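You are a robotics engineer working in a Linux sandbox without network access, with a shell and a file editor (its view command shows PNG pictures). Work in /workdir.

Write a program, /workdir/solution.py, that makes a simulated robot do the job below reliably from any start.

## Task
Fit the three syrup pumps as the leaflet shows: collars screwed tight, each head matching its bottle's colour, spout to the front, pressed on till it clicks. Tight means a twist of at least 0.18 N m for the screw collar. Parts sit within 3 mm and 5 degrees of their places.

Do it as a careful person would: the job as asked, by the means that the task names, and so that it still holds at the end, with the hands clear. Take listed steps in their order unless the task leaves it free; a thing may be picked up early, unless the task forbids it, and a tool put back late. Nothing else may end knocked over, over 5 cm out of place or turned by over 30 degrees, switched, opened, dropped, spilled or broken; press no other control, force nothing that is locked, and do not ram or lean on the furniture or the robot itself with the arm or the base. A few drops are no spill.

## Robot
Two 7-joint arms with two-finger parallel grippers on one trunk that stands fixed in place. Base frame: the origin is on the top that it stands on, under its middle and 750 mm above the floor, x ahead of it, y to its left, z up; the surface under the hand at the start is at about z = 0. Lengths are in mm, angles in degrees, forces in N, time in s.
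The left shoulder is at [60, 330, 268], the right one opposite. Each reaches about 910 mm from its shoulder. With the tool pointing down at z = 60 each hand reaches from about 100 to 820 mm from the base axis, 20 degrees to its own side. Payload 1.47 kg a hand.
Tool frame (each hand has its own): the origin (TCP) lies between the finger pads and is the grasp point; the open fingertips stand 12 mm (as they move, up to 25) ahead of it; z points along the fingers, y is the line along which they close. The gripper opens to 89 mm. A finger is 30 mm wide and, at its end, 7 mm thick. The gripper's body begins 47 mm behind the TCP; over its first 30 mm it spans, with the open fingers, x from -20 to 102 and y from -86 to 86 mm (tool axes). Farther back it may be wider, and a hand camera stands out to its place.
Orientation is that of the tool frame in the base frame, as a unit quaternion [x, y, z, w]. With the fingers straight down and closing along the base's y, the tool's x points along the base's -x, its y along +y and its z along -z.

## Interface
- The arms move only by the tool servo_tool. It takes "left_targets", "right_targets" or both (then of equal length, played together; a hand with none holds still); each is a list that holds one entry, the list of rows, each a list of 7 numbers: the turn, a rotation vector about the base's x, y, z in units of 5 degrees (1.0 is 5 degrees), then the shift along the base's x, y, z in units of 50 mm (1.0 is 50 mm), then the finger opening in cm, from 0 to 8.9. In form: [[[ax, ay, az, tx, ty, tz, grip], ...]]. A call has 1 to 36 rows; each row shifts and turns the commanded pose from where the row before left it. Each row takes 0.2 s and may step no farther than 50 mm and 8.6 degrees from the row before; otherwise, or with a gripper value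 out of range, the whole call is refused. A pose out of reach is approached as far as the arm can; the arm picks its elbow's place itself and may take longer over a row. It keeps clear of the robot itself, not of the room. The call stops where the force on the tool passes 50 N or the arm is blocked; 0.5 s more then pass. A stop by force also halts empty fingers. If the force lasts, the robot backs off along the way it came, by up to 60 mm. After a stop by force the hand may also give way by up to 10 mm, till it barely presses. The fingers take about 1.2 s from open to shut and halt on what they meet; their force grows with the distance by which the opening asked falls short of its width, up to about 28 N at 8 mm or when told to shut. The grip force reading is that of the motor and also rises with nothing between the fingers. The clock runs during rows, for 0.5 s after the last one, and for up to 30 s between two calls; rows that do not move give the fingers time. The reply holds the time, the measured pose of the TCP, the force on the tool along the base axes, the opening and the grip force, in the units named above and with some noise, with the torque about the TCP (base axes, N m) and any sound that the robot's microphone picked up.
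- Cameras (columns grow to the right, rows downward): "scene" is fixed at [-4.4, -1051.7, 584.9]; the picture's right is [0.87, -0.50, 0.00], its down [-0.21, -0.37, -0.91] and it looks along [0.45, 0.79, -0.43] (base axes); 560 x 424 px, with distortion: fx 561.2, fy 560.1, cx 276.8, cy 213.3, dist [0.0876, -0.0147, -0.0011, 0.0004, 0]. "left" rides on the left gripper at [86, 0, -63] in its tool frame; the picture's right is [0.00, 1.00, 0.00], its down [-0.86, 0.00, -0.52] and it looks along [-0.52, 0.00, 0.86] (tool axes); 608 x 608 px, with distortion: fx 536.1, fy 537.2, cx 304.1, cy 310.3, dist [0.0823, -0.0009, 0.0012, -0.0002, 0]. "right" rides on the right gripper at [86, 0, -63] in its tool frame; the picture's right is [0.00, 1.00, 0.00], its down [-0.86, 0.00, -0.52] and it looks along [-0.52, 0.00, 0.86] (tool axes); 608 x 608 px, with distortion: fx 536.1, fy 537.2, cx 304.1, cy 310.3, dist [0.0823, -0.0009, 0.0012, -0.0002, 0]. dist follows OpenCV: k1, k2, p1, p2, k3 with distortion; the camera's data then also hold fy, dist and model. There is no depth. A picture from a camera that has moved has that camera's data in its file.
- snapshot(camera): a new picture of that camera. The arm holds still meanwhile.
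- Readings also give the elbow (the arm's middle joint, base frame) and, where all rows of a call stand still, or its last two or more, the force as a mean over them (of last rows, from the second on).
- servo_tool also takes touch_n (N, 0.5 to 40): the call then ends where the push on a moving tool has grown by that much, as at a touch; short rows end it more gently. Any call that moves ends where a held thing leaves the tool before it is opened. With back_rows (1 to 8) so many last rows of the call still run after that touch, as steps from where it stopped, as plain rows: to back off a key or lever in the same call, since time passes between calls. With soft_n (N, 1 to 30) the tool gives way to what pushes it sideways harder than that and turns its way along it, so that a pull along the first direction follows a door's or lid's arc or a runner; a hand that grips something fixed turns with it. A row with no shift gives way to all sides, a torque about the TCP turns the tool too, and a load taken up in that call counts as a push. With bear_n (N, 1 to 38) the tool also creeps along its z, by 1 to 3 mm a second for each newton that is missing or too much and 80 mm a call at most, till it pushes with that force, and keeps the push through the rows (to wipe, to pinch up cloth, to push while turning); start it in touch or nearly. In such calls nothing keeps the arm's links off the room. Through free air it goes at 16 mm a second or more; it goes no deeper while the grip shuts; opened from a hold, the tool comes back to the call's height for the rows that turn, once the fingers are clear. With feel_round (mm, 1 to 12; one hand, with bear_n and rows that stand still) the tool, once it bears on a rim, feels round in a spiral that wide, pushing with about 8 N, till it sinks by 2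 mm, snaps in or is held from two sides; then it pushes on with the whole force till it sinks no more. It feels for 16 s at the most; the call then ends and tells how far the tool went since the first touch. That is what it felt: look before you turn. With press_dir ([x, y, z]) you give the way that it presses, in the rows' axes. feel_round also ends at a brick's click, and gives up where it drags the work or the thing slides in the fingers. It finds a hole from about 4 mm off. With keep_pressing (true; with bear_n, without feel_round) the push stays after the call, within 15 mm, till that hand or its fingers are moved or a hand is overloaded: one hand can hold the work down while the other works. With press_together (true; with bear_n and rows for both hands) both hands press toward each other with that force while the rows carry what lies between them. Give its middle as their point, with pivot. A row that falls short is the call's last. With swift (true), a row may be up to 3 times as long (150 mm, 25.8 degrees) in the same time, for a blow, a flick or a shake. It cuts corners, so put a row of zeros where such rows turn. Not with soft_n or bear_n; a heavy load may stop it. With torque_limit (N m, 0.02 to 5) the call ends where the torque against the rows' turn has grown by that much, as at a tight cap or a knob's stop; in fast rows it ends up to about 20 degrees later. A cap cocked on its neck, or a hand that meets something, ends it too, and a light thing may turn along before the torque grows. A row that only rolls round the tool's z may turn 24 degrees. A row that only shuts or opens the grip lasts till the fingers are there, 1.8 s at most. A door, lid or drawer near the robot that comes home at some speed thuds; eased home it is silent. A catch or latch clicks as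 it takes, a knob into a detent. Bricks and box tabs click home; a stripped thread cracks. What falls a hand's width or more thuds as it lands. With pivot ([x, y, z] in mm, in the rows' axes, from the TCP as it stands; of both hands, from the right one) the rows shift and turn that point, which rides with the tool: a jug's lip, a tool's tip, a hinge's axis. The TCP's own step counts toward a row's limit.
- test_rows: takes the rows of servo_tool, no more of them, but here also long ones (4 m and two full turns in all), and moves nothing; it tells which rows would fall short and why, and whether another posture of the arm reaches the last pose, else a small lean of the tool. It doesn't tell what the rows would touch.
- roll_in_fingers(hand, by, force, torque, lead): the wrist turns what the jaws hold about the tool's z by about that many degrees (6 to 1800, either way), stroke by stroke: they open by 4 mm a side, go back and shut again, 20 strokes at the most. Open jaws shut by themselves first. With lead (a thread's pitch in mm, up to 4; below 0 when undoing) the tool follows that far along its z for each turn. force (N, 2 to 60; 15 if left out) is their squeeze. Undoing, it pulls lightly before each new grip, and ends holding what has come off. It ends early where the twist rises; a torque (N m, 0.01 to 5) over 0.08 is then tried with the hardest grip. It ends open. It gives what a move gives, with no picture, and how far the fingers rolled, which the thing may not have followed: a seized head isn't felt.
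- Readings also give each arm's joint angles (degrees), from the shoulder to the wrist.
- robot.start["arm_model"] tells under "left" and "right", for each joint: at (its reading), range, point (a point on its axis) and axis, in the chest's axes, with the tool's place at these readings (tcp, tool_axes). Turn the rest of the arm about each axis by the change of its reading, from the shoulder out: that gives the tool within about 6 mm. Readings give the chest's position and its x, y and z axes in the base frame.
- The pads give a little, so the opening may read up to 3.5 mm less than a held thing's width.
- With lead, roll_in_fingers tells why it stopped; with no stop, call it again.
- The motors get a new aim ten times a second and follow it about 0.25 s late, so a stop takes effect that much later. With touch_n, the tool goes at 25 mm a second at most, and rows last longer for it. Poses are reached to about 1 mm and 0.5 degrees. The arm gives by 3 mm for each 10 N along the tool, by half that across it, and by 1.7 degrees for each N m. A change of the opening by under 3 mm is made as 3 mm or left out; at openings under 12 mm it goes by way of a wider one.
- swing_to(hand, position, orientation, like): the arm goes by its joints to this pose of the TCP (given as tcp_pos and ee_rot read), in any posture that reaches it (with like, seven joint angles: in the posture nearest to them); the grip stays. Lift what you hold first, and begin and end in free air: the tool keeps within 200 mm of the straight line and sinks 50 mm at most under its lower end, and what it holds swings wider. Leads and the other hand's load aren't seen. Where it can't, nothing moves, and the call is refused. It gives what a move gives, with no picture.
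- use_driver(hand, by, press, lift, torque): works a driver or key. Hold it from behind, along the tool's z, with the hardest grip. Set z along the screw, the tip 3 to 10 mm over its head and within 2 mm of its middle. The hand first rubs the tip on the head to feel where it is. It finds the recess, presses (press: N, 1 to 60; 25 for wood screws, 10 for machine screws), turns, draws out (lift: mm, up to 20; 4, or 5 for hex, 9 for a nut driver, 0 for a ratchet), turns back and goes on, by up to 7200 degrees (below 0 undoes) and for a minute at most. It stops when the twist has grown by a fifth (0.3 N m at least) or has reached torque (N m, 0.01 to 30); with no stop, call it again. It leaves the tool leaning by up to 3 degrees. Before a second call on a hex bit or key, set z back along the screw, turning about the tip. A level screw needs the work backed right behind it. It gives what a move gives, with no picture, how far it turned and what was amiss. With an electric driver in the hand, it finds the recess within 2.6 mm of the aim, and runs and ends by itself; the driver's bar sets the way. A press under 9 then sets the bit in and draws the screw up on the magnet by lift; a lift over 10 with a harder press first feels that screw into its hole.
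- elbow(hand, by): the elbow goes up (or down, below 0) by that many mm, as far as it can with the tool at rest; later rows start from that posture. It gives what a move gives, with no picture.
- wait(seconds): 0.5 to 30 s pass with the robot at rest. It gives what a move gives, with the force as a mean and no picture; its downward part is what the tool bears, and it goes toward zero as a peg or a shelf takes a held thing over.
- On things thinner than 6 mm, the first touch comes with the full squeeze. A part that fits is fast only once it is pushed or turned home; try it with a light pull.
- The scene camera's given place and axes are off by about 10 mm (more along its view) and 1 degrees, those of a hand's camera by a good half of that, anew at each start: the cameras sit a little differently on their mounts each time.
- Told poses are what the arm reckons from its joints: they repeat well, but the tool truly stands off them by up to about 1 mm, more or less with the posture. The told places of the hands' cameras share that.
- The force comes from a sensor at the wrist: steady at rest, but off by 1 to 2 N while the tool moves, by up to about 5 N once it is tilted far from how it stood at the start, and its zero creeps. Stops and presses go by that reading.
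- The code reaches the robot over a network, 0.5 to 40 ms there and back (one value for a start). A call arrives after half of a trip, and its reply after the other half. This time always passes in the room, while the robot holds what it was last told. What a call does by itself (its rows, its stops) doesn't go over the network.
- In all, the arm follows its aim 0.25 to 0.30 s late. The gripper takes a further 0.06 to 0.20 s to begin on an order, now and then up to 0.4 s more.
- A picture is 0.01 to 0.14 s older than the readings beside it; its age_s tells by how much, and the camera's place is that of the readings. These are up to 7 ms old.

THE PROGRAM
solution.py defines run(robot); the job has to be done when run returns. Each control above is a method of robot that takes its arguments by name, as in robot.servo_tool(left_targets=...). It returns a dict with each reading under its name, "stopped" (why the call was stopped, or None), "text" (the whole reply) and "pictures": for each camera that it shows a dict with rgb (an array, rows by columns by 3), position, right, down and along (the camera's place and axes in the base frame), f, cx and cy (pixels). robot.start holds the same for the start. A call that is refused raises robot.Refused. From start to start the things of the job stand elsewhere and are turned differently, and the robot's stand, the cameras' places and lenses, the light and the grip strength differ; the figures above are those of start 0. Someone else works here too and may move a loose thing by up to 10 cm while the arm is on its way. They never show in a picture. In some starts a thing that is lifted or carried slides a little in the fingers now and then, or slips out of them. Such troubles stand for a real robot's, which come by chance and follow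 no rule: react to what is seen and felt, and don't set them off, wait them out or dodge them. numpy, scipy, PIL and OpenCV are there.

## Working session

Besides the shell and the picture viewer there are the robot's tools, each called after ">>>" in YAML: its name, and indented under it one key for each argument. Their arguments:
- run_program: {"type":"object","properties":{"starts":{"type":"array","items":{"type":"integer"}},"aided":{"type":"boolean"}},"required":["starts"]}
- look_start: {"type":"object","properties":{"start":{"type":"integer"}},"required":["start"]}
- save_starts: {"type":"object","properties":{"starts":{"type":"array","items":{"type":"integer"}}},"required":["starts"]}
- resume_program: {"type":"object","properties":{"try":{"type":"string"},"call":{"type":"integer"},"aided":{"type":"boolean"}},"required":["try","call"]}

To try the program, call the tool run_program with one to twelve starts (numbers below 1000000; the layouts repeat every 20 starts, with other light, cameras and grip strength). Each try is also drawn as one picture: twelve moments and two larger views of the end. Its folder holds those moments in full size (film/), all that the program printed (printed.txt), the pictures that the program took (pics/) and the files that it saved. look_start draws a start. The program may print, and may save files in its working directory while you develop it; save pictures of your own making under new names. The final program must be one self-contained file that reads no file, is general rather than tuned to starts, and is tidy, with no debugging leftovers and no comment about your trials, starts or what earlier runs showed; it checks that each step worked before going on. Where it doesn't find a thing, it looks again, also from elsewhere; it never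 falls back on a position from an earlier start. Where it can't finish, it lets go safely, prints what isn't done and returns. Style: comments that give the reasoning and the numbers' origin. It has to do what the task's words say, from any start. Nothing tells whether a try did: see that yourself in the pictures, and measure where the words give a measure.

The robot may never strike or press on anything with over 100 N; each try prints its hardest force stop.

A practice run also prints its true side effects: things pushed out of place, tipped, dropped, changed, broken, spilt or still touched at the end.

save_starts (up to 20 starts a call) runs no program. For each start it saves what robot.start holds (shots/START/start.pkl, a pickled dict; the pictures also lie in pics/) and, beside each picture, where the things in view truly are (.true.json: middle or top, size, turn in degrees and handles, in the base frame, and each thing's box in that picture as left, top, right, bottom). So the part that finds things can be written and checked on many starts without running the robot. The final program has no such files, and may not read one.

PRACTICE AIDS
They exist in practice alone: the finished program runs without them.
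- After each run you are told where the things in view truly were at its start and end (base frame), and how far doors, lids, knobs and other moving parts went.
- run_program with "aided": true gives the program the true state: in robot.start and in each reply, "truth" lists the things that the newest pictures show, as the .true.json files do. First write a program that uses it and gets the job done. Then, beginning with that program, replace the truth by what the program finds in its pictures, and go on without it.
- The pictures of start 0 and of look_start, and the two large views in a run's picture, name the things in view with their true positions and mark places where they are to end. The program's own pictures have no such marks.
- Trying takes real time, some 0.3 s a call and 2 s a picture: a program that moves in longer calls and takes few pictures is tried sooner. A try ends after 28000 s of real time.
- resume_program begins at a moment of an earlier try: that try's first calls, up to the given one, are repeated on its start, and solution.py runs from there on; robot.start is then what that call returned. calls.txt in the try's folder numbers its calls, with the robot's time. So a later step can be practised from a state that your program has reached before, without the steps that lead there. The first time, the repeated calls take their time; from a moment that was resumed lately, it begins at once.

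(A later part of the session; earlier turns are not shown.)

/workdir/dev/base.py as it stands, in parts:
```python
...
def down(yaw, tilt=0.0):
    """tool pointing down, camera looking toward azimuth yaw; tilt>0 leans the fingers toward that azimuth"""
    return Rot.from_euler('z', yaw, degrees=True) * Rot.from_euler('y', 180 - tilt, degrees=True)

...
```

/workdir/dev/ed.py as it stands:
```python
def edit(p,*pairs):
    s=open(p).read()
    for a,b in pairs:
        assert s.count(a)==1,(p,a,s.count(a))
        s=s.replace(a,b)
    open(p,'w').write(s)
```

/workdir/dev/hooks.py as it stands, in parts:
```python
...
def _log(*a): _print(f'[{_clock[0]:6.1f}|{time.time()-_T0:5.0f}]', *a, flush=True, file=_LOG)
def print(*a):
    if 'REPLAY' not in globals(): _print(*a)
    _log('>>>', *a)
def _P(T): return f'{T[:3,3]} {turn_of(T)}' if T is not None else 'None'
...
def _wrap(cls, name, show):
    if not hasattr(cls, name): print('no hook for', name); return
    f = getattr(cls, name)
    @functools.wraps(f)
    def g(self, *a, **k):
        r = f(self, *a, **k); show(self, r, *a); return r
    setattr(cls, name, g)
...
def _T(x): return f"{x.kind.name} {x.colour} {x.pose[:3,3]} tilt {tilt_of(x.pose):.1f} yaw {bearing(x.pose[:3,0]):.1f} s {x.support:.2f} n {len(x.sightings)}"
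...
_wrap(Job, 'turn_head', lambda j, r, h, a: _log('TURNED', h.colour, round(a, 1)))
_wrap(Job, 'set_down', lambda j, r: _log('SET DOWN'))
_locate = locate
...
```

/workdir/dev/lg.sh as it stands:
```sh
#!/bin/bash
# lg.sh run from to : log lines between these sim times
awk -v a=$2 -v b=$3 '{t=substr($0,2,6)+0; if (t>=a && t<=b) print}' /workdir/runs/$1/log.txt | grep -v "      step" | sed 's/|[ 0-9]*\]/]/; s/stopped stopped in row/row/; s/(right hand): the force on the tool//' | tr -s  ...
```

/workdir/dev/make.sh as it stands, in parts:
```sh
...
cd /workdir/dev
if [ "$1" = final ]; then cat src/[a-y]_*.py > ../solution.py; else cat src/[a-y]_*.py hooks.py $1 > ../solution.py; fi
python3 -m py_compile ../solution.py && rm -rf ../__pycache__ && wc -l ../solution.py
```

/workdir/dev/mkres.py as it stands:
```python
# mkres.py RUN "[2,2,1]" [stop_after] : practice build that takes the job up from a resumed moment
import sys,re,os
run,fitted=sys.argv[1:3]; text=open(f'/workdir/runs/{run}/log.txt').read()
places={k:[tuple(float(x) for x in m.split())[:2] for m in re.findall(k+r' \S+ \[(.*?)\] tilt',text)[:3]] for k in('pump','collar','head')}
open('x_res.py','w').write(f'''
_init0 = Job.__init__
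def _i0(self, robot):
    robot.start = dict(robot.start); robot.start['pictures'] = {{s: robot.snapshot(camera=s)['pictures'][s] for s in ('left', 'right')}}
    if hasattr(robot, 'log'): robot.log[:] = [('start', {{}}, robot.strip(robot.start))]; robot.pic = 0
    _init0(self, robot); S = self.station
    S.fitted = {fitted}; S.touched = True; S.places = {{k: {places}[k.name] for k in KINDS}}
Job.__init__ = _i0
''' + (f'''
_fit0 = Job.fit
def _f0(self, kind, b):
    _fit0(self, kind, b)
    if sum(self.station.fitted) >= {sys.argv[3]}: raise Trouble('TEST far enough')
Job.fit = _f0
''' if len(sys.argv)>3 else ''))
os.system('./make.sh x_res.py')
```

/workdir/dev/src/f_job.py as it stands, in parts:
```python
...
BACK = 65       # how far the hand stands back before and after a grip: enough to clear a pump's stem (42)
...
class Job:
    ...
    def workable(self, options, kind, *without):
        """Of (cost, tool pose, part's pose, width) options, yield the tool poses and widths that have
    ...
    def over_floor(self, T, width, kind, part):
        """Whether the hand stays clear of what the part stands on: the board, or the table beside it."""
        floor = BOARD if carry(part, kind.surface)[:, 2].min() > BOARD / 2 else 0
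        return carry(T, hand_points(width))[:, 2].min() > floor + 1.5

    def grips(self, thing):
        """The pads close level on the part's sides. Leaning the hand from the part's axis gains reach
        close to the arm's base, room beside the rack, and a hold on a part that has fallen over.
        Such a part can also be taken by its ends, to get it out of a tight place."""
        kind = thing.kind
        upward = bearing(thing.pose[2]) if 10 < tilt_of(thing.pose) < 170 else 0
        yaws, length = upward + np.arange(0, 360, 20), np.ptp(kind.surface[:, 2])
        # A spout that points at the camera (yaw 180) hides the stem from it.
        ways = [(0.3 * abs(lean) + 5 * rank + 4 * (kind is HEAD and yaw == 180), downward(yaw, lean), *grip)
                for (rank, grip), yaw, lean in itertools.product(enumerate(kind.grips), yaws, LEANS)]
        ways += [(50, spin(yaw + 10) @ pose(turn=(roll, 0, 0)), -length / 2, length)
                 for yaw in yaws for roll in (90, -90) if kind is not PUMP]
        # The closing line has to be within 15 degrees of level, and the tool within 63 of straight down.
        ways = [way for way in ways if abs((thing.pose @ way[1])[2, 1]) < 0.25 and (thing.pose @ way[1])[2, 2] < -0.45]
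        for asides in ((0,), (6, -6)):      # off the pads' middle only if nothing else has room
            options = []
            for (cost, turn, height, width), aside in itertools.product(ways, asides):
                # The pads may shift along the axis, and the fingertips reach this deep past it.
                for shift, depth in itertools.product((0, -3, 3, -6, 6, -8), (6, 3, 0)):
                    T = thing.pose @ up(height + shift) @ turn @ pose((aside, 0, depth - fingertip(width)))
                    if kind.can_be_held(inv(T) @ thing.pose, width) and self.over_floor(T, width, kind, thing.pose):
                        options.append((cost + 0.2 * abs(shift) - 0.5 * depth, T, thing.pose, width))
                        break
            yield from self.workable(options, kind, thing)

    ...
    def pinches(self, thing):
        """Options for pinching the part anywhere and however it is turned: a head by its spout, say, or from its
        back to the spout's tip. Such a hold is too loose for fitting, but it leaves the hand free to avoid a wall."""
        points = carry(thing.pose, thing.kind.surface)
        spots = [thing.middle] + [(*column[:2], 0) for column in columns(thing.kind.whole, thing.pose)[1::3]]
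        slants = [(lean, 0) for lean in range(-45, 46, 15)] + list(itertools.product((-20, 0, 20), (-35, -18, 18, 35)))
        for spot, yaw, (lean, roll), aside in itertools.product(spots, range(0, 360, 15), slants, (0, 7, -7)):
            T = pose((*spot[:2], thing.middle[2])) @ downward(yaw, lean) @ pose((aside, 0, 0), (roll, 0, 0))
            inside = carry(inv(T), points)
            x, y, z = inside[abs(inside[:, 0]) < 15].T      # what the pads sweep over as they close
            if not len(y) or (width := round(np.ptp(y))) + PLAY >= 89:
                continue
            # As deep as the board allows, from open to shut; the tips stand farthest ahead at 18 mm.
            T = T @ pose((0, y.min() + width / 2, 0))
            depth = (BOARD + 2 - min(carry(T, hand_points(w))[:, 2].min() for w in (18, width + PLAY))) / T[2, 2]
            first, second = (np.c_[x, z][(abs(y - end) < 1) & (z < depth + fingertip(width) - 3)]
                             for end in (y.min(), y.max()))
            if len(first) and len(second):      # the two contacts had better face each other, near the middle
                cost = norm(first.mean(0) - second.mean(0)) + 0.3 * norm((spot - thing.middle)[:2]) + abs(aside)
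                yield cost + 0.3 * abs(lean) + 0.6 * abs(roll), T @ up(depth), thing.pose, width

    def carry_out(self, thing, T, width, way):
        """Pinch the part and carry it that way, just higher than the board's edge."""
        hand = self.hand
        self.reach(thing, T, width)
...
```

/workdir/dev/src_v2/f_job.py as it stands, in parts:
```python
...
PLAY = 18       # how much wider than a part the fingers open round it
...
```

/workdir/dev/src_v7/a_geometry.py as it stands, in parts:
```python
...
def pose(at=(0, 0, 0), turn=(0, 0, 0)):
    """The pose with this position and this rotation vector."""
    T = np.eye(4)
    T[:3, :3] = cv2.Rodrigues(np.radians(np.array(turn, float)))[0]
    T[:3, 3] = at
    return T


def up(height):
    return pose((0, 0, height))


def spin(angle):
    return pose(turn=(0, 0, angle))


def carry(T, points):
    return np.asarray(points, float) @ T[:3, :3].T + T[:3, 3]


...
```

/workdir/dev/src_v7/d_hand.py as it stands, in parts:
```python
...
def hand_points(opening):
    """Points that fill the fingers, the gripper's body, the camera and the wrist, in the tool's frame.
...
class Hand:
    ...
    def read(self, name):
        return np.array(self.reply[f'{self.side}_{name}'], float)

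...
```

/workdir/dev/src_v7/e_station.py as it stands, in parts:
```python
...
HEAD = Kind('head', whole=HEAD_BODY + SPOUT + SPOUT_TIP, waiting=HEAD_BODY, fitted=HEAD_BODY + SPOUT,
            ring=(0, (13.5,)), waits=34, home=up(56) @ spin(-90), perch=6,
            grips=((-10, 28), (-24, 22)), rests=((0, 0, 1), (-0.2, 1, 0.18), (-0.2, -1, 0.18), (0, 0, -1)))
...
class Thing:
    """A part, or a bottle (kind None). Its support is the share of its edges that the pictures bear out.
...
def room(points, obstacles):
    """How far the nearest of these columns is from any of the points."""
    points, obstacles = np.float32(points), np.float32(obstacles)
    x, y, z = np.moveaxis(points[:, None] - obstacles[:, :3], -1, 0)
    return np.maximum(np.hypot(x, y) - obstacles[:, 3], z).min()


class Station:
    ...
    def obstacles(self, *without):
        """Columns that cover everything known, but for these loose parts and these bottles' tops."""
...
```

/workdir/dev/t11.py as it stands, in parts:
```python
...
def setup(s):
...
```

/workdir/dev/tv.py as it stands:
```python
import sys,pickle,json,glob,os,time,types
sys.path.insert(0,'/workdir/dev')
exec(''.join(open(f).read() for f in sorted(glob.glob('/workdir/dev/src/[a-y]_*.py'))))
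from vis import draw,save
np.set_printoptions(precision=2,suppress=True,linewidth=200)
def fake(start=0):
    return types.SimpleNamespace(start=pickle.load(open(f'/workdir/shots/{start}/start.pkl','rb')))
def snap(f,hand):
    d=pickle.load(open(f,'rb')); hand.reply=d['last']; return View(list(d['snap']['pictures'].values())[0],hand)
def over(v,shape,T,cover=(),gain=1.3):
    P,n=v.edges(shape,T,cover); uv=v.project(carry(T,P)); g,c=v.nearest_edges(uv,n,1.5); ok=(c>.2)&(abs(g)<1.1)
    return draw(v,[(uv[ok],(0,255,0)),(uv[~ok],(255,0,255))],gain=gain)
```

View /workdir/dev/m.png

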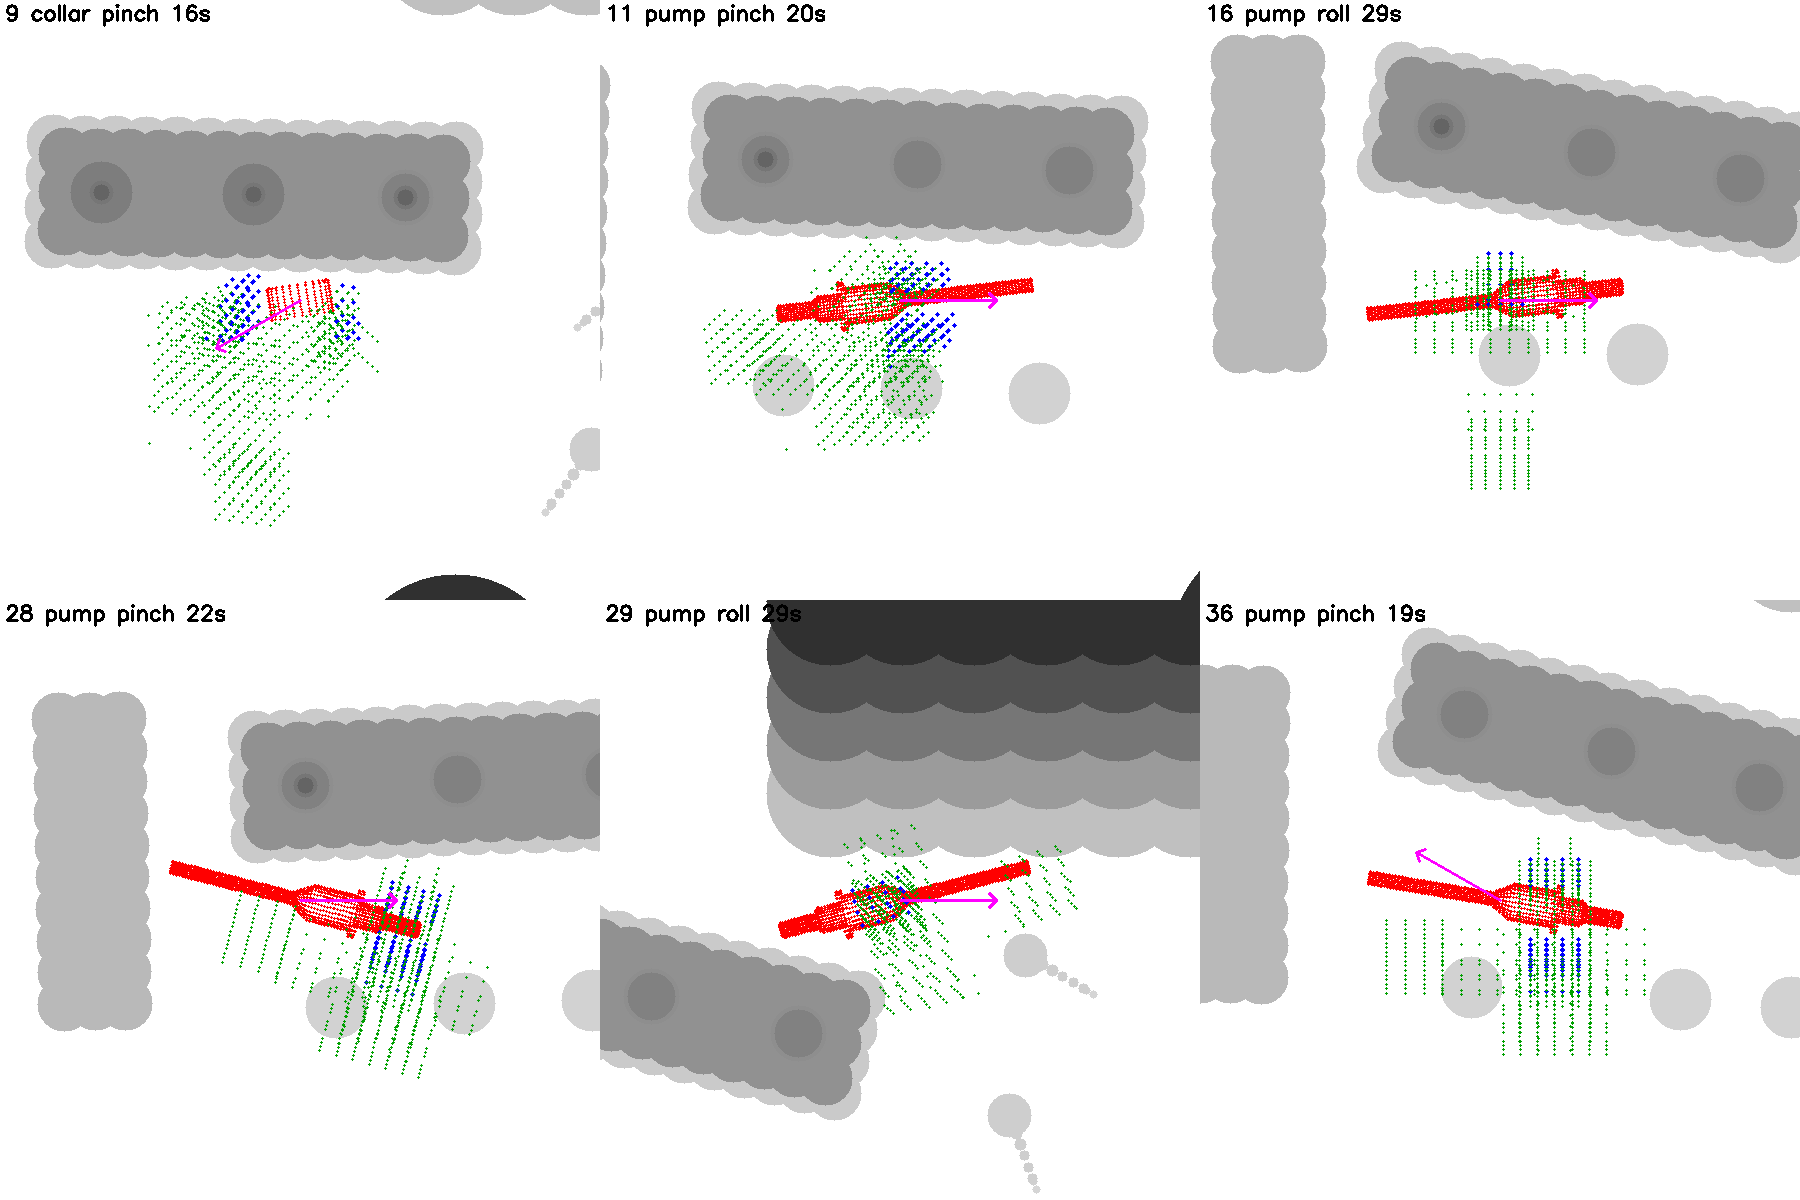

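```bash
cd /workdir/dev; python3 - <<'EOF'
from ed import edit
edit('src/f_job.py',
('''        return carry(T, hand_points(width))[:, 2].min() > floor + 1.5
''','''        return all(carry(T, hand_points(opening))[:, 2].min() > floor + 1.5 for opening in (width, width + PLAY))
'''),
('''        """The pads close level on the part's sides. Leaning''','''        """The pads close squarely on the part's sides. Leaning'''),
('''        # The closing line has to be within 15 degrees of level, and the tool within 63 of straight down.
        ways = [way for way in ways if abs((thing.pose @ way[1])[2, 1]) < 0.25 and (thing.pose @ way[1])[2, 2] < -0.45]
''','''        # The closing line has to be within 45 degrees of level, and the tool within 63 of straight down.
        ways = [way for way in ways if abs((thing.pose @ way[1])[2, 1]) < 0.7 and (thing.pose @ way[1])[2, 2] < -0.45]
'''),
('''                        options.append((cost + 0.2 * abs(shift) - 0.5 * depth, T, thing.pose, width))
''','''                        options.append((cost + 30 * abs(T[2, 1]) + 0.2 * abs(shift) - 0.5 * depth, T, thing.pose, width))
'''))
EOF
export OMP_NUM_THREADS=1 OPENBLAS_NUM_THREADS=1; (python3 t32.py 3 70 lie > o1.txt 2>&1 &  python3 t32.py 2 50 lie > o2.txt 2>&1; wait); cat o1.txt o2.txt
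```

```text
Still running in the background as job /tmp/bash_jobs.1000/803dbc89bd3c (pid 4681).
```

```bash
cd /workdir/dev; cat o1.txt o2.txt
```

```text
1 lay 19 pump   b1 [384. -20.] tilt 85 yaw 146 gap 4 base 449: pinch w 24 lean 0 way [-60.   0.] 28s
6 lay  8 collar b2 [ 355. -275.] tilt 180 yaw 16 gap 13 base 300: shift w 39 lean 50 way None 22s
7 lay 10 head   b2 [ 394. -279.] tilt 80 yaw -68 gap 1 base 338: shift w 26.0 lean 22 way None 14s
8 lay  2 collar b1 [313. -11.] tilt 180 yaw -138 gap 11 base 407: shift w 39 lean 50 way None 6s
9 lay  7 head   b1 [323. -17.] tilt 180 yaw 111 gap 9 base 409: shift w 22 lean 50 way None 5s
11 lay  9 head   b1 [347.  46.] tilt 0 yaw -3 gap 29 base 473: pinch w 65 lean 15 way [-60.   0.] 37s
12 lay  6 pump   b1 [278. -77.] tilt 85 yaw -66 gap 10 base 334: pinch w 24 lean 18 way [ 0. 60.] 37s
13 lay 18 collar b2 [ 434. -223.] tilt 180 yaw -51 gap 1 base 389: pinch w 39 lean 15 way [52. 30.] 13s
14 lay 12 head   b0 [ 222. -242.] tilt 80 yaw -78 gap 9 base 184: shift w 22 lean 10 way None 4s
16 lay 19 head   b1 [369. -38.] tilt 180 yaw 77 gap 6 base 425: shift w 22 lean 40 way None 4s
21 lay 15 head   b0 [ 337. -281.] tilt 180 yaw 142 gap 27 base 281: shift w 22 lean 50 way None 5s
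23 lay  6 pump   b0 [205. 182.] tilt 85 yaw -93 gap 4 base 532: pinch w 8 lean 18 way [-52. -30.] 26s
24 lay  2 collar b1 [300. -44.] tilt 180 yaw -116 gap 16 base 373: shift w 39 lean 60 way None 6s
30 lay  8 head   b2 [ 341. -294.] tilt 180 yaw 82 gap 19 base 283: pinch w 26 lean 15 way [ -0. -60.] 17s
32 lay  5 pump   b1 [ 246. -138.] tilt 85 yaw -152 gap 2 base 267: pinch w 30 lean 15 way [ 0. 60.] 29s
33 lay 10 pump   b2 [ 348. -315.] tilt 85 yaw -127 gap 5 base 289: pinch w 24 lean 0 way [60.  0.] 30s
34 lay 18 head   b0 [414. -50.] tilt 0 yaw -17 gap 3 base 451: pinch w 7 lean 15 way [60.  0.] 32s
38 lay  5 head   b0 [ 333. -293.] tilt 180 yaw -137 gap 28 base 275: shift w 22 lean 50 way None 5s
42 lay 16 head   b2 [ 374. -370.] tilt 180 yaw -95 gap 6 base 316: shift w 22 lean 50 way None 10s
43 lay  5 pump   b2 [384.  79.] tilt 85 yaw 20 gap 5 base 521: pinch w 24 lean 0 way [60.  0.] 24s
44 lay 10 collar b1 [ 425. -212.] tilt 90 yaw 30 gap 4 base 384: roll w -12 lean 0 way [30. 52.] 25s
45 lay 12 pump   b0 [ 362. -138.] tilt 85 yaw -155 gap 27 base 358: pinch w 24 lean 0 way [-60.   0.] 30s
47 lay  5 pump   b1 [361. 189.] tilt 85 yaw 2 gap 3 base 600: pinch w 48 lean 0 way [ 0. 60.] 25s
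50 lay 11 collar b1 [ 275. -166.] tilt 180 yaw -75 gap 27 base 270: shift w 39 lean 50 way None 22s
51 lay 14 collar b0 [ 304. -153.] tilt 90 yaw -29 gap 3 base 301: pinch w 43 lean 15 way [-52.  30.] 19s
53 lay 14 collar b0 [439. -82.] tilt 180 yaw -156 gap 6 base 453: shift w 39 lean 40 way None 6s
58 lay  2 collar b0 [ 320. -185.] tilt 180 yaw 105 gap 18 base 298: shift w 39 lean 40 way None 5s
60 lay  4 collar b1 [ 259. -123.] tilt 90 yaw -112 gap 3 base 287: shift w 20.0 lean 40 way None 8s
62 lay 15 pump   b1 [188.  90.] tilt 85 yaw -102 gap 2 base 439: pinch w 24 lean 0 way [-52. -30.] 34s
63 lay 15 head   b0 [416. 101.] tilt 80 yaw 157 gap 4 base 559: roll w -12 lean 30 way [60.  0.] 17s
65 lay 16 head   b1 [387. -49.] tilt 180 yaw -50 gap 4 base 431: shift w 22 lean 40 way None 4s
66 lay  1 head   b1 [ 344. -142.] tilt 80 yaw -91 gap 7 base 341: roll w -12 lean 0 way [-60.   0.] 16s
67 lay  4 collar b2 [416. -69.] tilt 90 yaw 37 gap 4 base 442: shift w 20.0 lean 40 way None 22s
69 lay  7 collar b1 [ 449. -176.] tilt 180 yaw 38 gap 3 base 419: roll w -12 lean 45 way [30. 52.] 18s
[(('collar', 'direct'), 11), (('collar', 'pinch'), 2), (('collar', 'roll'), 2), (('collar', 'shift'), 8), (('head', 'direct'), 9), (('head', 'pinch'), 3), (('head', 'roll'), 2), (('head', 'shift'), 8), (('pump', 'direct'), 16), (('pump', 'pinch'), 9)]
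0 lay 16 pump   b0 [219.  18.] tilt 85 yaw 121 gap 10 base 383: pinch w 30 lean 0 way [-52.  30.] 31s
1 lay  5 head   b0 [ 323. -272.] tilt 180 yaw -4 gap 28 base 269: shift w 22 lean 50 way None 5s
2 lay 10 head   b0 [ 283. -262.] tilt 180 yaw -133 gap 6 base 233: pinch w 7 lean 18 way [ 30. -52.] 14s
4 lay 16 collar b1 [ 260. -170.] tilt 180 yaw -43 gap 21 base 256: shift w 39 lean 40 way None 8s
5 lay 15 head   b0 [ 166. -315.] tilt 80 yaw -13 gap 5 base 107: pinch w 13 lean 30 way [ 52. -30.] 13s
6 lay  4 head   b2 [300. -65.] tilt 180 yaw 112 gap 4 base 358: shift w 22 lean 50 way None 6s
8 lay 10 pump   b2 [ 226. -264.] tilt 85 yaw 155 gap 17 base 178: pinch w 29 lean 15 way [60.  0.] 36s
9 lay 18 collar b2 [ 301. -233.] tilt 90 yaw -171 gap 4 base 260: shift w 39 lean 22 way None 13s
10 lay 15 head   b1 [340. -57.] tilt 180 yaw 60 gap 22 base 391: shift w 22 lean 50 way None 6s
11 lay 10 pump   b1 [276. -91.] tilt 85 yaw -84 gap 21 base 323: pinch w 11 lean 27 way [ -0. -60.] 27s
12 lay 11 head   b1 [ 421. -173.] tilt 180 yaw -115 gap 24 base 393: shift w 22 lean 40 way None 5s
15 lay 18 pump   b2 [ 371. -384.] tilt 85 yaw -31 gap 4 base 316: pinch w 50 lean 15 way [-60.   0.] 27s
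16 lay  0 pump   b1 [281. -64.] tilt 85 yaw 96 gap 5 base 346: roll w -12 lean 15 way [ -0. -60.] 32s
18 lay  7 pump   b0 [300.  65.] tilt 85 yaw -173 gap 10 base 462: pinch w 47 lean 0 way [ -0. -60.] 24s
19 lay 18 collar b0 [ 282. -119.] tilt 90 yaw 172 gap 27 base 306: shift w 39 lean 20 way None 5s
21 lay  3 collar b1 [285.  75.] tilt 180 yaw 128 gap 26 base 463: shift w 39 lean 40 way None 6s
24 lay 10 collar b0 [411.  68.] tilt 180 yaw -71 gap 3 base 531: pinch w 39 lean 15 way [ 52. -30.] 14s
26 lay  8 collar b1 [ 291. -136.] tilt 90 yaw 59 gap 20 base 301: shift w 39 lean 22 way None 14s
27 lay 13 head   b2 [ 283. -123.] tilt 80 yaw -116 gap 8 base 304: shift w 22 lean 10 way None 5s
29 lay  2 pump   b0 [ 453. -169.] tilt 85 yaw -76 gap 4 base 425: roll w -12 lean 15 way [ -0. -60.] 32s
30 lay  5 collar b1 [290. -83.] tilt 180 yaw 93 gap 7 base 337: shift w 39 lean 40 way None 11s
34 lay  1 head   b2 [351.   5.] tilt 80 yaw 84 gap 17 base 444: shift w 22 lean 10 way None 4s
35 lay 15 collar b2 [ 205. -315.] tilt 180 yaw 13 gap 3 base 146: shift w 39 lean 40 way None 4s
39 lay 12 head   b2 [258. -53.] tilt 80 yaw -148 gap 23 base 340: shift w 26.0 lean 22 way None 10s
43 lay  4 head   b1 [302. -54.] tilt 180 yaw -131 gap 22 base 367: shift w 22 lean 40 way None 4s
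46 lay  1 head   b2 [ 434. -288.] tilt 180 yaw -80 gap 12 base 376: shift w 22 lean 50 way None 5s
[(('collar', 'direct'), 9), (('collar', 'pinch'), 1), (('collar', 'shift'), 7), (('head', 'direct'), 5), (('head', 'pinch'), 2), (('head', 'shift'), 9), (('pump', 'direct'), 10), (('pump', 'pinch'), 5), (('pump', 'roll'), 2)]
```

```bash
cd /workdir/dev; python3 - <<'EOF'
from ed import edit
edit('src/f_job.py',
('''                        options.append((cost + 30 * abs(T[2, 1]) + 0.2 * abs(shift) - 0.5 * depth, T, thing.pose, width))
''','''                        extra = 30 * abs(T[2, 1]) + 0.2 * abs(shift) - 0.5 * depth
                        options.append((cost + extra, T, thing.pose, width))
'''))
edit('hooks.py',
('''_wrap(Job, 'set_down',''','''_wrap(Job, 'carry_out', lambda j, r, thing, T, w, way: _log('CARRIED OUT', _T(thing), 'w', w, 'tool', _P(T), 'way', way))
_wrap(Job, 'roll_out', lambda j, r, thing, T, w, way: _log('ROLLED OUT', _T(thing), 'tool', _P(T), 'way', way))
_wrap(Hand, 'set_grip', lambda h, r, o: _log('      grip', o, '->', h.opening) if o == 0 else None)
_wrap(Job, 'set_down','''))
EOF
grep -n "pump None\|collar None\|head [012]" ../runs/025_start50/log.txt | head -9; python3 mkres.py 025_start50 "[2,2,2]" 7; cat x_res.py
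```

```text
24:[  32.3|  133]      pump None [322.35 129.02 130.23] tilt 0.0 yaw -0.0 s 0.85 n 2
25:[  32.3|  133]      pump None [252.35 131.04 130.17] tilt 0.0 yaw -0.0 s 0.80 n 2
26:[  32.3|  133]      pump None [392.32 127.01 130.29] tilt 0.0 yaw 0.0 s 0.72 n 2
27:[  32.3|  133]      collar None [220.85 -98.11  27.93] tilt 0.0 yaw 0.0 s 0.91 n 6
28:[  32.3|  133]      collar None [ 218.3  -178.05   27.64] tilt 0.0 yaw 0.0 s 0.93 n 4
29:[  32.3|  133]      collar None [223.08 -18.19  27.76] tilt 0.0 yaw 0.0 s 0.93 n 4
30:[  32.3|  133]      head 2 [ 399.48 -328.49   34.57] tilt 0.0 yaw -122.2 s 0.85 n 3
31:[  32.3|  133]      head 1 [ 215.3  -323.37   33.87] tilt 0.0 yaw 142.3 s 0.80 n 3
32:[  32.3|  133]      head 0 [ 307.39 -325.92   33.71] tilt 0.0 yaw -162.1 s 0.78 n 3
1654 ../solution.py

_init0 = Job.__init__
def _i0(self, robot):
    robot.start = dict(robot.start); robot.start['pictures'] = {s: robot.snapshot(camera=s)['pictures'][s] for s in ('left', 'right')}
    if hasattr(robot, 'log'): robot.log[:] = [('start', {}, robot.strip(robot.start))]; robot.pic = 0
    _init0(self, robot); S = self.station
    S.fitted = [2,2,2]; S.touched = True; S.places = {k: {'pump': [(322.35, 129.02), (252.35, 131.04), (392.32, 127.01)], 'collar': [(220.85, -98.11), (218.3, -178.05), (223.08, -18.19)], 'head': [(399.48, -328.49), (215.3, -323.37), (307.39, -325.92)]}[k.name] for k in KINDS}
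Job.__init__ = _i0

_fit0 = Job.fit
def _f0(self, kind, b):
    _fit0(self, kind, b)
    if sum(self.station.fitted) >= 7: raise Trouble('TEST far enough')
Job.fit = _f0
```

>>> resume_program:
  try: "029_start210"
  call: 416
  aided: true

```text
start 210: the program ran to its end; ended at 1459 s after 290 calls; force stops 0; side effects: none; picture: runs/030_start210/film.png
truly, at the start (base frame, mm): syrup rack middle [361.0, -102.0, 76.0], turned -92.0 degrees; syrup pump middle [252.0, 131.0, 92.0], turned -92.0 degrees; syrup pump middle [322.0, 129.0, 92.0], turned -92.0 degrees; syrup pump middle [392.0, 127.0, 92.0], turned -92.0 degrees; screw collar middle [223.0, -18.0, 18.0], turned -92.0 degrees; pump head middle [289.0, -331.0, 21.0], turned -72.0 degrees; screw collar middle [221.0, -98.0, 18.0], turned -92.0 degrees; pump head middle [200.0, -311.0, 21.0], turned -127.0 degrees; screw collar middle [218.0, -178.0, 18.0], turned -92.0 degrees; pump head middle [389.0, -344.0, 21.0], turned -32.0 degrees; pump holder middle [322.0, 129.0, 36.0], turned -92.0 degrees; leaflet middle [582.0, -431.0, 133.0], turned -90.0 degrees; short blue board middle [296.0, -100.0, 4.0], turned -92.0 degrees
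truly, at the end (base frame, mm): syrup rack middle [361.0, -101.0, 76.0], turned -92.0 degrees; syrup pump middle [363.0, -6.0, 105.0], turned -95.0 degrees; syrup pump middle [361.0, -101.0, 105.0], turned -94.0 degrees; syrup pump middle [358.0, -196.0, 105.0], turned -94.0 degrees; screw collar middle [363.0, -6.0, 140.0], turned -101.0 degrees; pump head middle [344.0, -5.0, 186.0], turned -92.0 degrees; screw collar middle [361.0, -101.0, 140.0], turned -116.0 degrees; pump head middle [200.0, -311.0, 21.0], turned -127.0 degrees; screw collar middle [358.0, -196.0, 140.0], turned -42.0 degrees; pump head middle [391.0, -345.0, 21.0], turned -31.0 degrees; pump holder middle [322.0, 130.0, 36.0], turned -92.0 degrees; short blue board middle [296.0, -100.0, 4.0], turned -92.0 degrees
Red bottle: the head had to be drawn into the open first.
Red bottle: the head had to be drawn into the open first.
Stopped: TEST far enough.
Not done on the yellow bottle: head.
Not done on the green bottle: head.
```

```bash
cd /workdir/dev; ./lg.sh 030_start210 0 3000 230 | grep -v "pic \|locate\[conf\|locate\[spot_l" | head -90
```

```text
[ 977.2] calibrate 0.27 [ 3.91 -1.84 11.52] [-0.36 -0.15 -0.26]
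[ 977.2] calibrate 0.28 [ 3.85 -1.05 10.9 ] [-0.26 -0.15 -0.28]
[ 977.2] locate[spot_on] moved [-2.45 1.79 -5.95] [0.53 0.31 0. ] support 0.12
[ 977.2] locate[spot_on] moved [-4.77 2.14 -7.84] [-2.56 7.89 -0. ] support 0.12
[ 977.2] locate[spot_on] moved [-0.15 0.17 -0.3 ] [0.13 0.05 0. ] support 0.09
[ 977.2] locate[spot_on] moved [-3.05 1.56 10.99] [ 3.63 6.58 -0. ] support 0.14
[ 977.2] locate[spot_on] moved [-0.6 -0.23 -0.06] [0.13 0.06 0. ] support 0.12
[ 977.2] locate[spot_on] moved [ 5.12 0.26 -4.93] [ 0.12 -3.65 -0. ] support 0.1
[ 977.2] locate[track_rack] moved [-0.02 0.08 0.02] [0.11 0.06 0.01] support 0.65
[ 977.2] SURVEY rack [ 360.26 -101.3 141.84] [ 0.38 -0.39 -91.48] fitted [2, 2, 2]
[ 977.2] head 2 [ 399.18 -326.88 33.61] tilt 0.0 yaw -121.8 s 0.78 n 4
[ 977.2] head 1 [ 215.14 -322.5 33.16] tilt 0.0 yaw 142.8 s 0.79 n 3
[ 977.2] head 0 [ 366.68 -266.12 33.05] tilt 0.0 yaw -161.3 s 0.56 n 1
[1023.0] locate[reach] moved [-0.27 -0.19 -0.07] [-0.26 0.13 1.34] support 0.74
[1026.8] locate[reach] moved [0.46 0.08 0.04] [-0.23 1.07 -0.73] support 0.7
[1029.6] grip 0 -> 8.4
[1035.7] call 43 servo_tool heard None row 1 changed [324.2, -354.3, 36.0] [0.4, -0.6, 0.8] w 6.6 
[1040.7] SET DOWN
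[1040.7] CARRIED OUT head 0 [ 366.47 -266.09 33.02] tilt 1.3 yaw -160.7 s 0.56 n 1 w 19 tool [ 323.75 -294.19 38.03] [-102.01 132.95 13.43] way [ -0. -60. 0.]
[1040.7] >>> Red bottle: the head had to be drawn into the open first.
[1074.6] locate[spot_on] moved [ -2.67 2.06 -11.41] [0.22 0.51 0. ] support 0.1
[1074.6] locate[spot_on] moved [-6.13 2.65 -7.1 ] [-0.31 6.3 -0. ] support 0.1
[1074.6] locate[spot_on] moved [ -3.52 0.6 -12.18] [ 0.2 0.59 -0. ] support 0.13
[1074.6] locate[spot_on] moved [-2.97 0.42 1.77] [3.52 9.19 0. ] support 0.11
[1074.6] locate[spot_on] moved [ -1.36 -1.57 -12.22] [-0.46 0.36 0. ] support 0.14
[1074.6] locate[spot_on] moved [-3.25 -0.58 2.37] [ 6.16 2.99 -0. ] support 0.1
[1074.6] locate[track_rack] moved [-0.15 0.39 0.27] [0.13 0.2 0.02] support 0.65
[1104.2] locate[spot_on] moved [ -2.32 1.13 -13.16] [-0.04 0.32 0. ] support 0.12
[1104.2] locate[spot_on] moved [-5.75 3.23 -7.27] [-0.85 6.38 0. ] support 0.1
[1104.2] locate[spot_on] moved [ -3.44 0.58 -11.48] [0.19 0.74 0. ] support 0.12
[1104.2] locate[spot_on] moved [-2.99 -0.54 -1.3 ] [-3.2 7.81 -0. ] support 0.11
[1104.2] locate[spot_on] moved [ -1.09 -1.5 -12.23] [-0.44 0.35 -0. ] support 0.14
[1104.2] locate[spot_on] moved [ 0.02 -0.63 0.56] [-1.2 0.5 0. ] support 0.1
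[1104.2] locate[track_rack] moved [-0.01 0.02 0.02] [0.07 0.01 0. ] support 0.66
[1104.2] SURVEY rack [ 360.45 -101.22 141.81] [ 0.35 -0.28 -91.49] fitted [2, 2, 2]
[1104.2] head 1 [ 215. -322.41 33.14] tilt 0.0 yaw 143.0 s 0.79 n 6
[1104.2] head 2 [ 400.51 -328.45 33.1 ] tilt 0.0 yaw -120.7 s 0.74 n 6
[1104.2] head 0 [ 359.38 -308.46 21.94] tilt 80.8 yaw -148.2 s 0.78 n 0
[1148.5] locate[reach] moved [ 0.21 -0.35 -0.31] [-0.25 0.49 0.35] support 0.79
[1152.3] locate[reach] moved [0.14 0.55 0.05] [-0.06 -0.11 0.9 ] support 0.73
[1155.1] grip 0 -> 6.6
[1161.2] call 105 servo_tool heard None row 1 changed [274.9, -369.1, 39.1] [-0.5, 1.0, 1.0] w 6.6 
[1165.9] SET DOWN
[1165.9] CARRIED OUT head 0 [ 359.22 -308.89 22.02] tilt 80.6 yaw -147.6 s 0.78 n 0 w 10 tool [ 326.25 -338.16 38.03] [ 83.33 -144.33 10.97] way [-51.96 -30. 0. ]
[1165.9] >>> Red bottle: the head had to be drawn into the open first.
[1199.0] locate[spot_on] moved [ -2.31 -0.04 -12.84] [-0.3 0.56 0. ] support 0.13
[1199.0] locate[spot_on] moved [-5.71 3.08 -8.96] [-1.44 4.78 -0. ] support 0.1
[1199.0] locate[spot_on] moved [ -4.07 0.59 -11.72] [0.45 0.84 0. ] support 0.11
[1199.0] locate[spot_on] moved [-2.78 4.52 8.78] [8.57 4.41 0. ] support 0.13
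[1199.0] locate[spot_on] moved [0.3 0.23 0.28] [ 0.05 -0.06 0. ] support 0.12
[1199.0] locate[spot_on] moved [-4.08 0.72 1.53] [2.86 4.08 0. ] support 0.12
[1199.0] locate[track_rack] moved [0.18 0.36 0.2 ] [0.13 0.12 0.02] support 0.65
[1227.4] locate[spot_on] moved [ -2.17 -0.22 -13.23] [-0.4 0.44 0. ] support 0.11
[1227.4] locate[spot_on] moved [-4.9 2.53 -6.81] [ 0.95 8.62 -0. ] support 0.1
[1227.4] locate[spot_on] moved [ -3.53 0.96 -11.39] [0.04 0.75 0. ] support 0.11
[1227.4] locate[spot_on] moved [-2.93 4.54 7.22] [ 2.17 -0.11 0. ] support 0.12
[1227.4] locate[spot_on] moved [ -4. -1.28 -16.02] [-0.19 0.48 0. ] support 0.12
[1227.4] locate[spot_on] moved [-4.07 0.91 1.06] [3.11 4.41 0. ] support 0.13
[1227.4] locate[track_rack] moved [-0.02 0.01 0.02] [ 0.08 -0.01 0. ] support 0.65
[1227.4] SURVEY rack [ 360.42 -101.29 141.91] [ 0.31 -0.24 -91.49] fitted [2, 2, 2]
[1227.4] head 1 [ 215.04 -322.23 33.29] tilt 0.0 yaw 142.8 s 0.75 n 6
[1227.4] head 2 [ 400.47 -328.25 32.67] tilt 0.0 yaw -120.5 s 0.75 n 5
[1227.4] head 0 [ 298.25 -330.5 22.22] tilt 79.4 yaw -130.0 s 0.82 n 0
[1271.7] locate[reach] moved [ 0.25 -0.76 -1.14] [ 0.84 -0.26 0.33] support 0.77
[1275.5] locate[reach] moved [-0.24 0.13 0.17] [ 0.54 -0.1 0.29] support 0.71
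[1278.3] grip 0 -> 21.7
[1281.7] locate[check_hold] moved [ 0.59 -0.01 0.57] [ 0.07 -0.72 -0.37] support 0.59
[1281.7] PICKED head 0 [ 298.99 -330.92 21.44] tilt 80.7 yaw -130.3 s 0.82 n 0 w 21.3 tool z [ 0. -0.02 -1. ] [ -5.6 -29.5 2.2 168.3 0.2 41. -145.3]
[1284.5] REFUSED swing_to it found no way there; nothing moved
[1297.2] locate[check_hold] moved [-0.39 0.02 -0.47] [-0.24 0.77 0.02] support 0.68
[1297.2] locate[track_rack] moved [ 0.52 0.46 -0.02] [-0.03 -0.36 -0.08] support 0.59
[1300.0] locate[check_hold] moved [-0.14 0.03 -0.17] [-0.08 0.08 0.24] support 0.66
[1300.0] locate[track_rack] moved [-0.27 0.47 0.02] [-0.1 -0.18 -0.12] support 0.73
[1306.3] lined up 0 off [-0.01 -0.68 16.1 ] [ 0.2 0. -0.16] tool z [ 0.92 -0.34 -0.17]
[1307.4] call 183 servo_tool heard None row 1 changed [346.7, -0.2, 181.9] [-3.8, 0.0, -0.1] w 21.3 
[1310.1] call 186 servo_tool heard None row 1 changed [348.5, 0.5, 182.4] [-1.3, 0.8, -0.2] w 21.3 
[1312.9] call 189 servo_tool heard None row 1 changed [346.6, -0.3, 180.8] [-1.3, 1.1, -0.4] w 21.3 
[1323.8] press: 15 [346.7 -0.1 175. ] F [-0.73 -0.38 15.15] 
[1348.1] locate[spot_on] moved [1.22 0.01 2.28] [-0.36 -0.76 -0. ] support 0.73
[1348.1] locate[track_rack] moved [-0.15 -0.62 0.05] [-0.06 0.34 0.34] support 0.69
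[1348.1] EXAMINE head 0 off [ 0.08 -0.19 4.57] [ 0.93 -0.41 -122.21] 0.73 rack yaw -91.3 | true [373.0, 9.0, 190.0] yaw 145.0 tilt 1
[1360.0] locate[reach] moved [ 0.49 0.29 -0.16] [-0.11 0.47 -1.37] support 0.7
[1363.7] locate[reach] moved [ 0.16 0.21 -0.35] [-0.28 0.19 -0.13] support 0.77
[1366.6] grip 0 -> 27.6
[1375.2] TURNED 0 70.0
[1385.3] locate[spot_on] moved [-0.21 -0.33 2.46] [ 0.03 -1.56 -0. ] support 0.7
[1385.3] locate[track_rack] moved [-0.08 -0.15 -0.18] [-0.03 0.25 -0.02] support 0.68
[1385.3] EXAMINE head 0 off [-0.31 -0.54 5.22] [ 1.06 -1.38 -52.41] 0.7 rack yaw -91.4 | true [352.0, 9.0, 191.0] yaw -145.0 tilt 2
[1392.8] locate[reach] moved [-0.22 -0.28 -0.17] [ 0.06 -0.13 -0.29] support 0.78
[1396.6] locate[reach] moved [-0.22 -0.01 -0.28] [ 0.15 -0.08 0.08] support 0.77
```

```bash
cd /workdir/dev; cat > t34.py <<'EOF'
exec(open('/workdir/dev/t11.py').read().split("if __name__")[0])
job=setup(10); S=job.station; S.fitted=[2,2,2]; S.rack=pose((360.26,-101.3,141.84),(0.38,-0.39,-91.48))
S.loose=[Thing(HEAD,c,pose(p)@spin(y)) for c,p,y in ((2,(399.18,-326.88,34),-121.8),(1,(215.14,-322.5,34),142.8),(0,(366.68,-266.12,33.05),-161.3))]
th=S.loose[2]; opts=list(job.pinches(th)); obs=S.obstacles(th); print(len(opts))
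rows=[]
for c,T,p,w in opts:
    gap=min(room(carry(e,hand_points(w+PLAY)),obs) for e in (T,T@up(-BACK)))
    if gap>0: rows.append((c+max(0,20-gap)+1.5*T[0,0]-5*T[0,2],c,gap,w,T))
rows.sort(key=lambda r:r[0])
for tot,c,gap,w,T in rows[:25]+[r for r in rows if r[3]>50][:10]:
    print(f'{tot:.1f} c {c:.1f} gap {gap:.1f} w {w} z {T[:3,2]} y {T[:3,1]}', next(job.workable([(c,T,th.pose,w)],HEAD,th),None) is not None)
EOF
python3 t34.py
```

```text
2431
25.3 c 21.7 gap 13.7 w 7 z [ 0.25  0.07 -0.97] y [-0.26  0.97  0.  ] False
26.0 c 25.6 gap 17.2 w 7 z [ 0.22  0.13 -0.97] y [-0.5   0.87  0.  ] False
26.9 c 28.8 gap 20.0 w 10 z [ 0.18  0.18 -0.97] y [-0.71  0.71  0.  ] False
27.9 c 29.3 gap 23.3 w 13 z [ 0.13  0.22 -0.97] y [-0.87  0.5   0.  ] False
28.1 c 18.5 gap 7.8 w 7 z [ 0.25  0.07 -0.97] y [-0.26  0.97  0.  ] False
28.4 c 29.1 gap 25.3 w 19 z [ 0.07  0.25 -0.97] y [-0.97  0.26  0.  ] True
30.0 c 21.8 gap 11.8 w 63 z [ 0.    0.26 -0.97] y [-1.  0.  0.] True
30.3 c 28.3 gap 16.6 w 19 z [ 0.13  0.22 -0.97] y [-0.87  0.5   0.  ] True
30.4 c 24.0 gap 11.1 w 8 z [ 0.23  0.38 -0.89] y [-0.35  0.89  0.29] False
30.5 c 24.8 gap 11.9 w 9 z [ 0.22  0.13 -0.97] y [-0.5   0.87  0.  ] False
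30.8 c 31.8 gap 18.4 w 10 z [ 0.35  0.35 -0.87] y [-0.71  0.71  0.  ] False
30.9 c 18.5 gap 7.8 w 7 z [ 0.25  0.07 -0.97] y [ 0.26 -0.97  0.  ] False
31.1 c 27.7 gap 14.7 w 13 z [ 0.18  0.18 -0.97] y [-0.71  0.71  0.  ] False
31.6 c 11.5 gap 0.6 w 65 z [-0.07  0.25 -0.97] y [-0.97 -0.26  0.  ] False
31.7 c 18.8 gap 7.7 w 65 z [-0.07  0.25 -0.97] y [-0.97 -0.26  0.  ] True
32.1 c 33.9 gap 23.1 w 6 z [ 0.13  0.43 -0.89] y [-0.57  0.77  0.29] True
32.3 c 34.2 gap 26.0 w 13 z [ 0.25  0.43 -0.87] y [-0.87  0.5   0.  ] False
32.4 c 25.2 gap 12.9 w 63 z [ 0.    0.26 -0.97] y [-1.  0.  0.] True
32.6 c 26.7 gap 14.1 w 63 z [ 0.    0.26 -0.97] y [-1.  0.  0.] True
32.6 c 21.7 gap 9.2 w 7 z [ 0.25  0.07 -0.97] y [ 0.26 -0.97  0.  ] False
33.1 c 24.0 gap 11.1 w 8 z [ 0.23  0.38 -0.89] y [ 0.35 -0.89 -0.29] False
33.4 c 24.8 gap 10.8 w 8 z [-0.15  0.27 -0.95] y [-0.48  0.82  0.31] True
33.8 c 13.4 gap 0.3 w 65 z [-0.07  0.25 -0.97] y [-0.97 -0.26  0.  ] False
33.9 c 23.7 gap 9.8 w 63 z [ 0.    0.26 -0.97] y [-1.  0.  0.] True
34.0 c 20.6 gap 7.3 w 65 z [-0.07  0.25 -0.97] y [-0.97 -0.26  0.  ] True
30.0 c 21.8 gap 11.8 w 63 z [ 0.    0.26 -0.97] y [-1.  0.  0.] True
31.6 c 11.5 gap 0.6 w 65 z [-0.07  0.25 -0.97] y [-0.97 -0.26  0.  ] False
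31.7 c 18.8 gap 7.7 w 65 z [-0.07  0.25 -0.97] y [-0.97 -0.26  0.  ] True
32.4 c 25.2 gap 12.9 w 63 z [ 0.    0.26 -0.97] y [-1.  0.  0.] True
32.6 c 26.7 gap 14.1 w 63 z [ 0.    0.26 -0.97] y [-1.  0.  0.] True
33.8 c 13.4 gap 0.3 w 65 z [-0.07  0.25 -0.97] y [-0.97 -0.26  0.  ] False
33.9 c 23.7 gap 9.8 w 63 z [ 0.    0.26 -0.97] y [-1.  0.  0.] True
34.0 c 20.6 gap 7.3 w 65 z [-0.07  0.25 -0.97] y [-0.97 -0.26  0.  ] True
34.5 c 26.6 gap 12.1 w 63 z [ 0.    0.5  -0.87] y [-1.  0.  0.] True
35.1 c 17.1 gap 3.0 w 65 z [-0.13  0.48 -0.87] y [-0.97 -0.26  0.  ] True
```

```bash
cd /workdir/dev; python3 - <<'EOF'
from ed import edit
edit('src/f_job.py',
('''            if len(first) and len(second):      # the two contacts had better face each other, near the middle
                cost = norm(first.mean(0) - second.mean(0)) + 0.3 * norm((spot - thing.middle)[:2]) + abs(aside)
                yield cost + 0.3 * abs(lean) + 0.6 * abs(roll), T @ up(depth), thing.pose, width
''','''            if len(first) and len(second):
                # The part stays as it is if the two contacts face each other, near its middle and the pads'.
                first, second = first.mean(0), second.mean(0)
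                cost = 60 * norm(first - second) / (width + 1) + abs(first[0] + second[0]) / 2
                cost += 0.3 * norm((spot - thing.middle)[:2]) + 0.3 * abs(lean) + 0.6 * abs(roll)
                yield cost, T @ up(depth), thing.pose, width
'''))
EOF
python3 t34.py | head -14; export OMP_NUM_THREADS=1 OPENBLAS_NUM_THREADS=1; python3 t33.py 1 up "[8,11,15,23,29,36,45,52]" m.png & python3 t33.py 3 lie "[1,11,12,13,30,32,33,34,51]" m2.png; wait
```

```text
2431
29.3 c 23.4 gap 14.1 w 63 z [ 0.    0.26 -0.97] y [-1.  0.  0.] True
30.1 c 21.8 gap 11.8 w 63 z [ 0.    0.26 -0.97] y [-1.  0.  0.] True
30.9 c 17.9 gap 7.7 w 65 z [-0.07  0.25 -0.97] y [-0.97 -0.26  0.  ] True
31.2 c 11.1 gap 0.6 w 65 z [-0.07  0.25 -0.97] y [-0.97 -0.26  0.  ] False
31.6 c 24.5 gap 12.9 w 63 z [ 0.    0.26 -0.97] y [-1.  0.  0.] True
32.8 c 19.4 gap 7.3 w 65 z [-0.07  0.25 -0.97] y [-0.97 -0.26  0.  ] True
33.4 c 12.9 gap 0.3 w 65 z [-0.07  0.25 -0.97] y [-0.97 -0.26  0.  ] False
33.9 c 26.5 gap 12.7 w 63 z [ 0.    0.26 -0.97] y [-1.  0.  0.] True
33.9 c 26.0 gap 12.1 w 63 z [ 0.    0.5  -0.87] y [-1.  0.  0.] True
34.4 c 16.4 gap 3.0 w 65 z [-0.13  0.48 -0.87] y [-0.97 -0.26  0.  ] True
34.5 c 30.9 gap 13.7 w 7 z [ 0.25  0.07 -0.97] y [-0.26  0.97  0.  ] False
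34.5 c 27.4 gap 12.9 w 63 z [ 0.    0.26 -0.97] y [-1.  0.  0.] True
35.8 c 16.4 gap 0.9 w 65 z [-0.13  0.48 -0.87] y [0.97 0.26 0.  ] False
```

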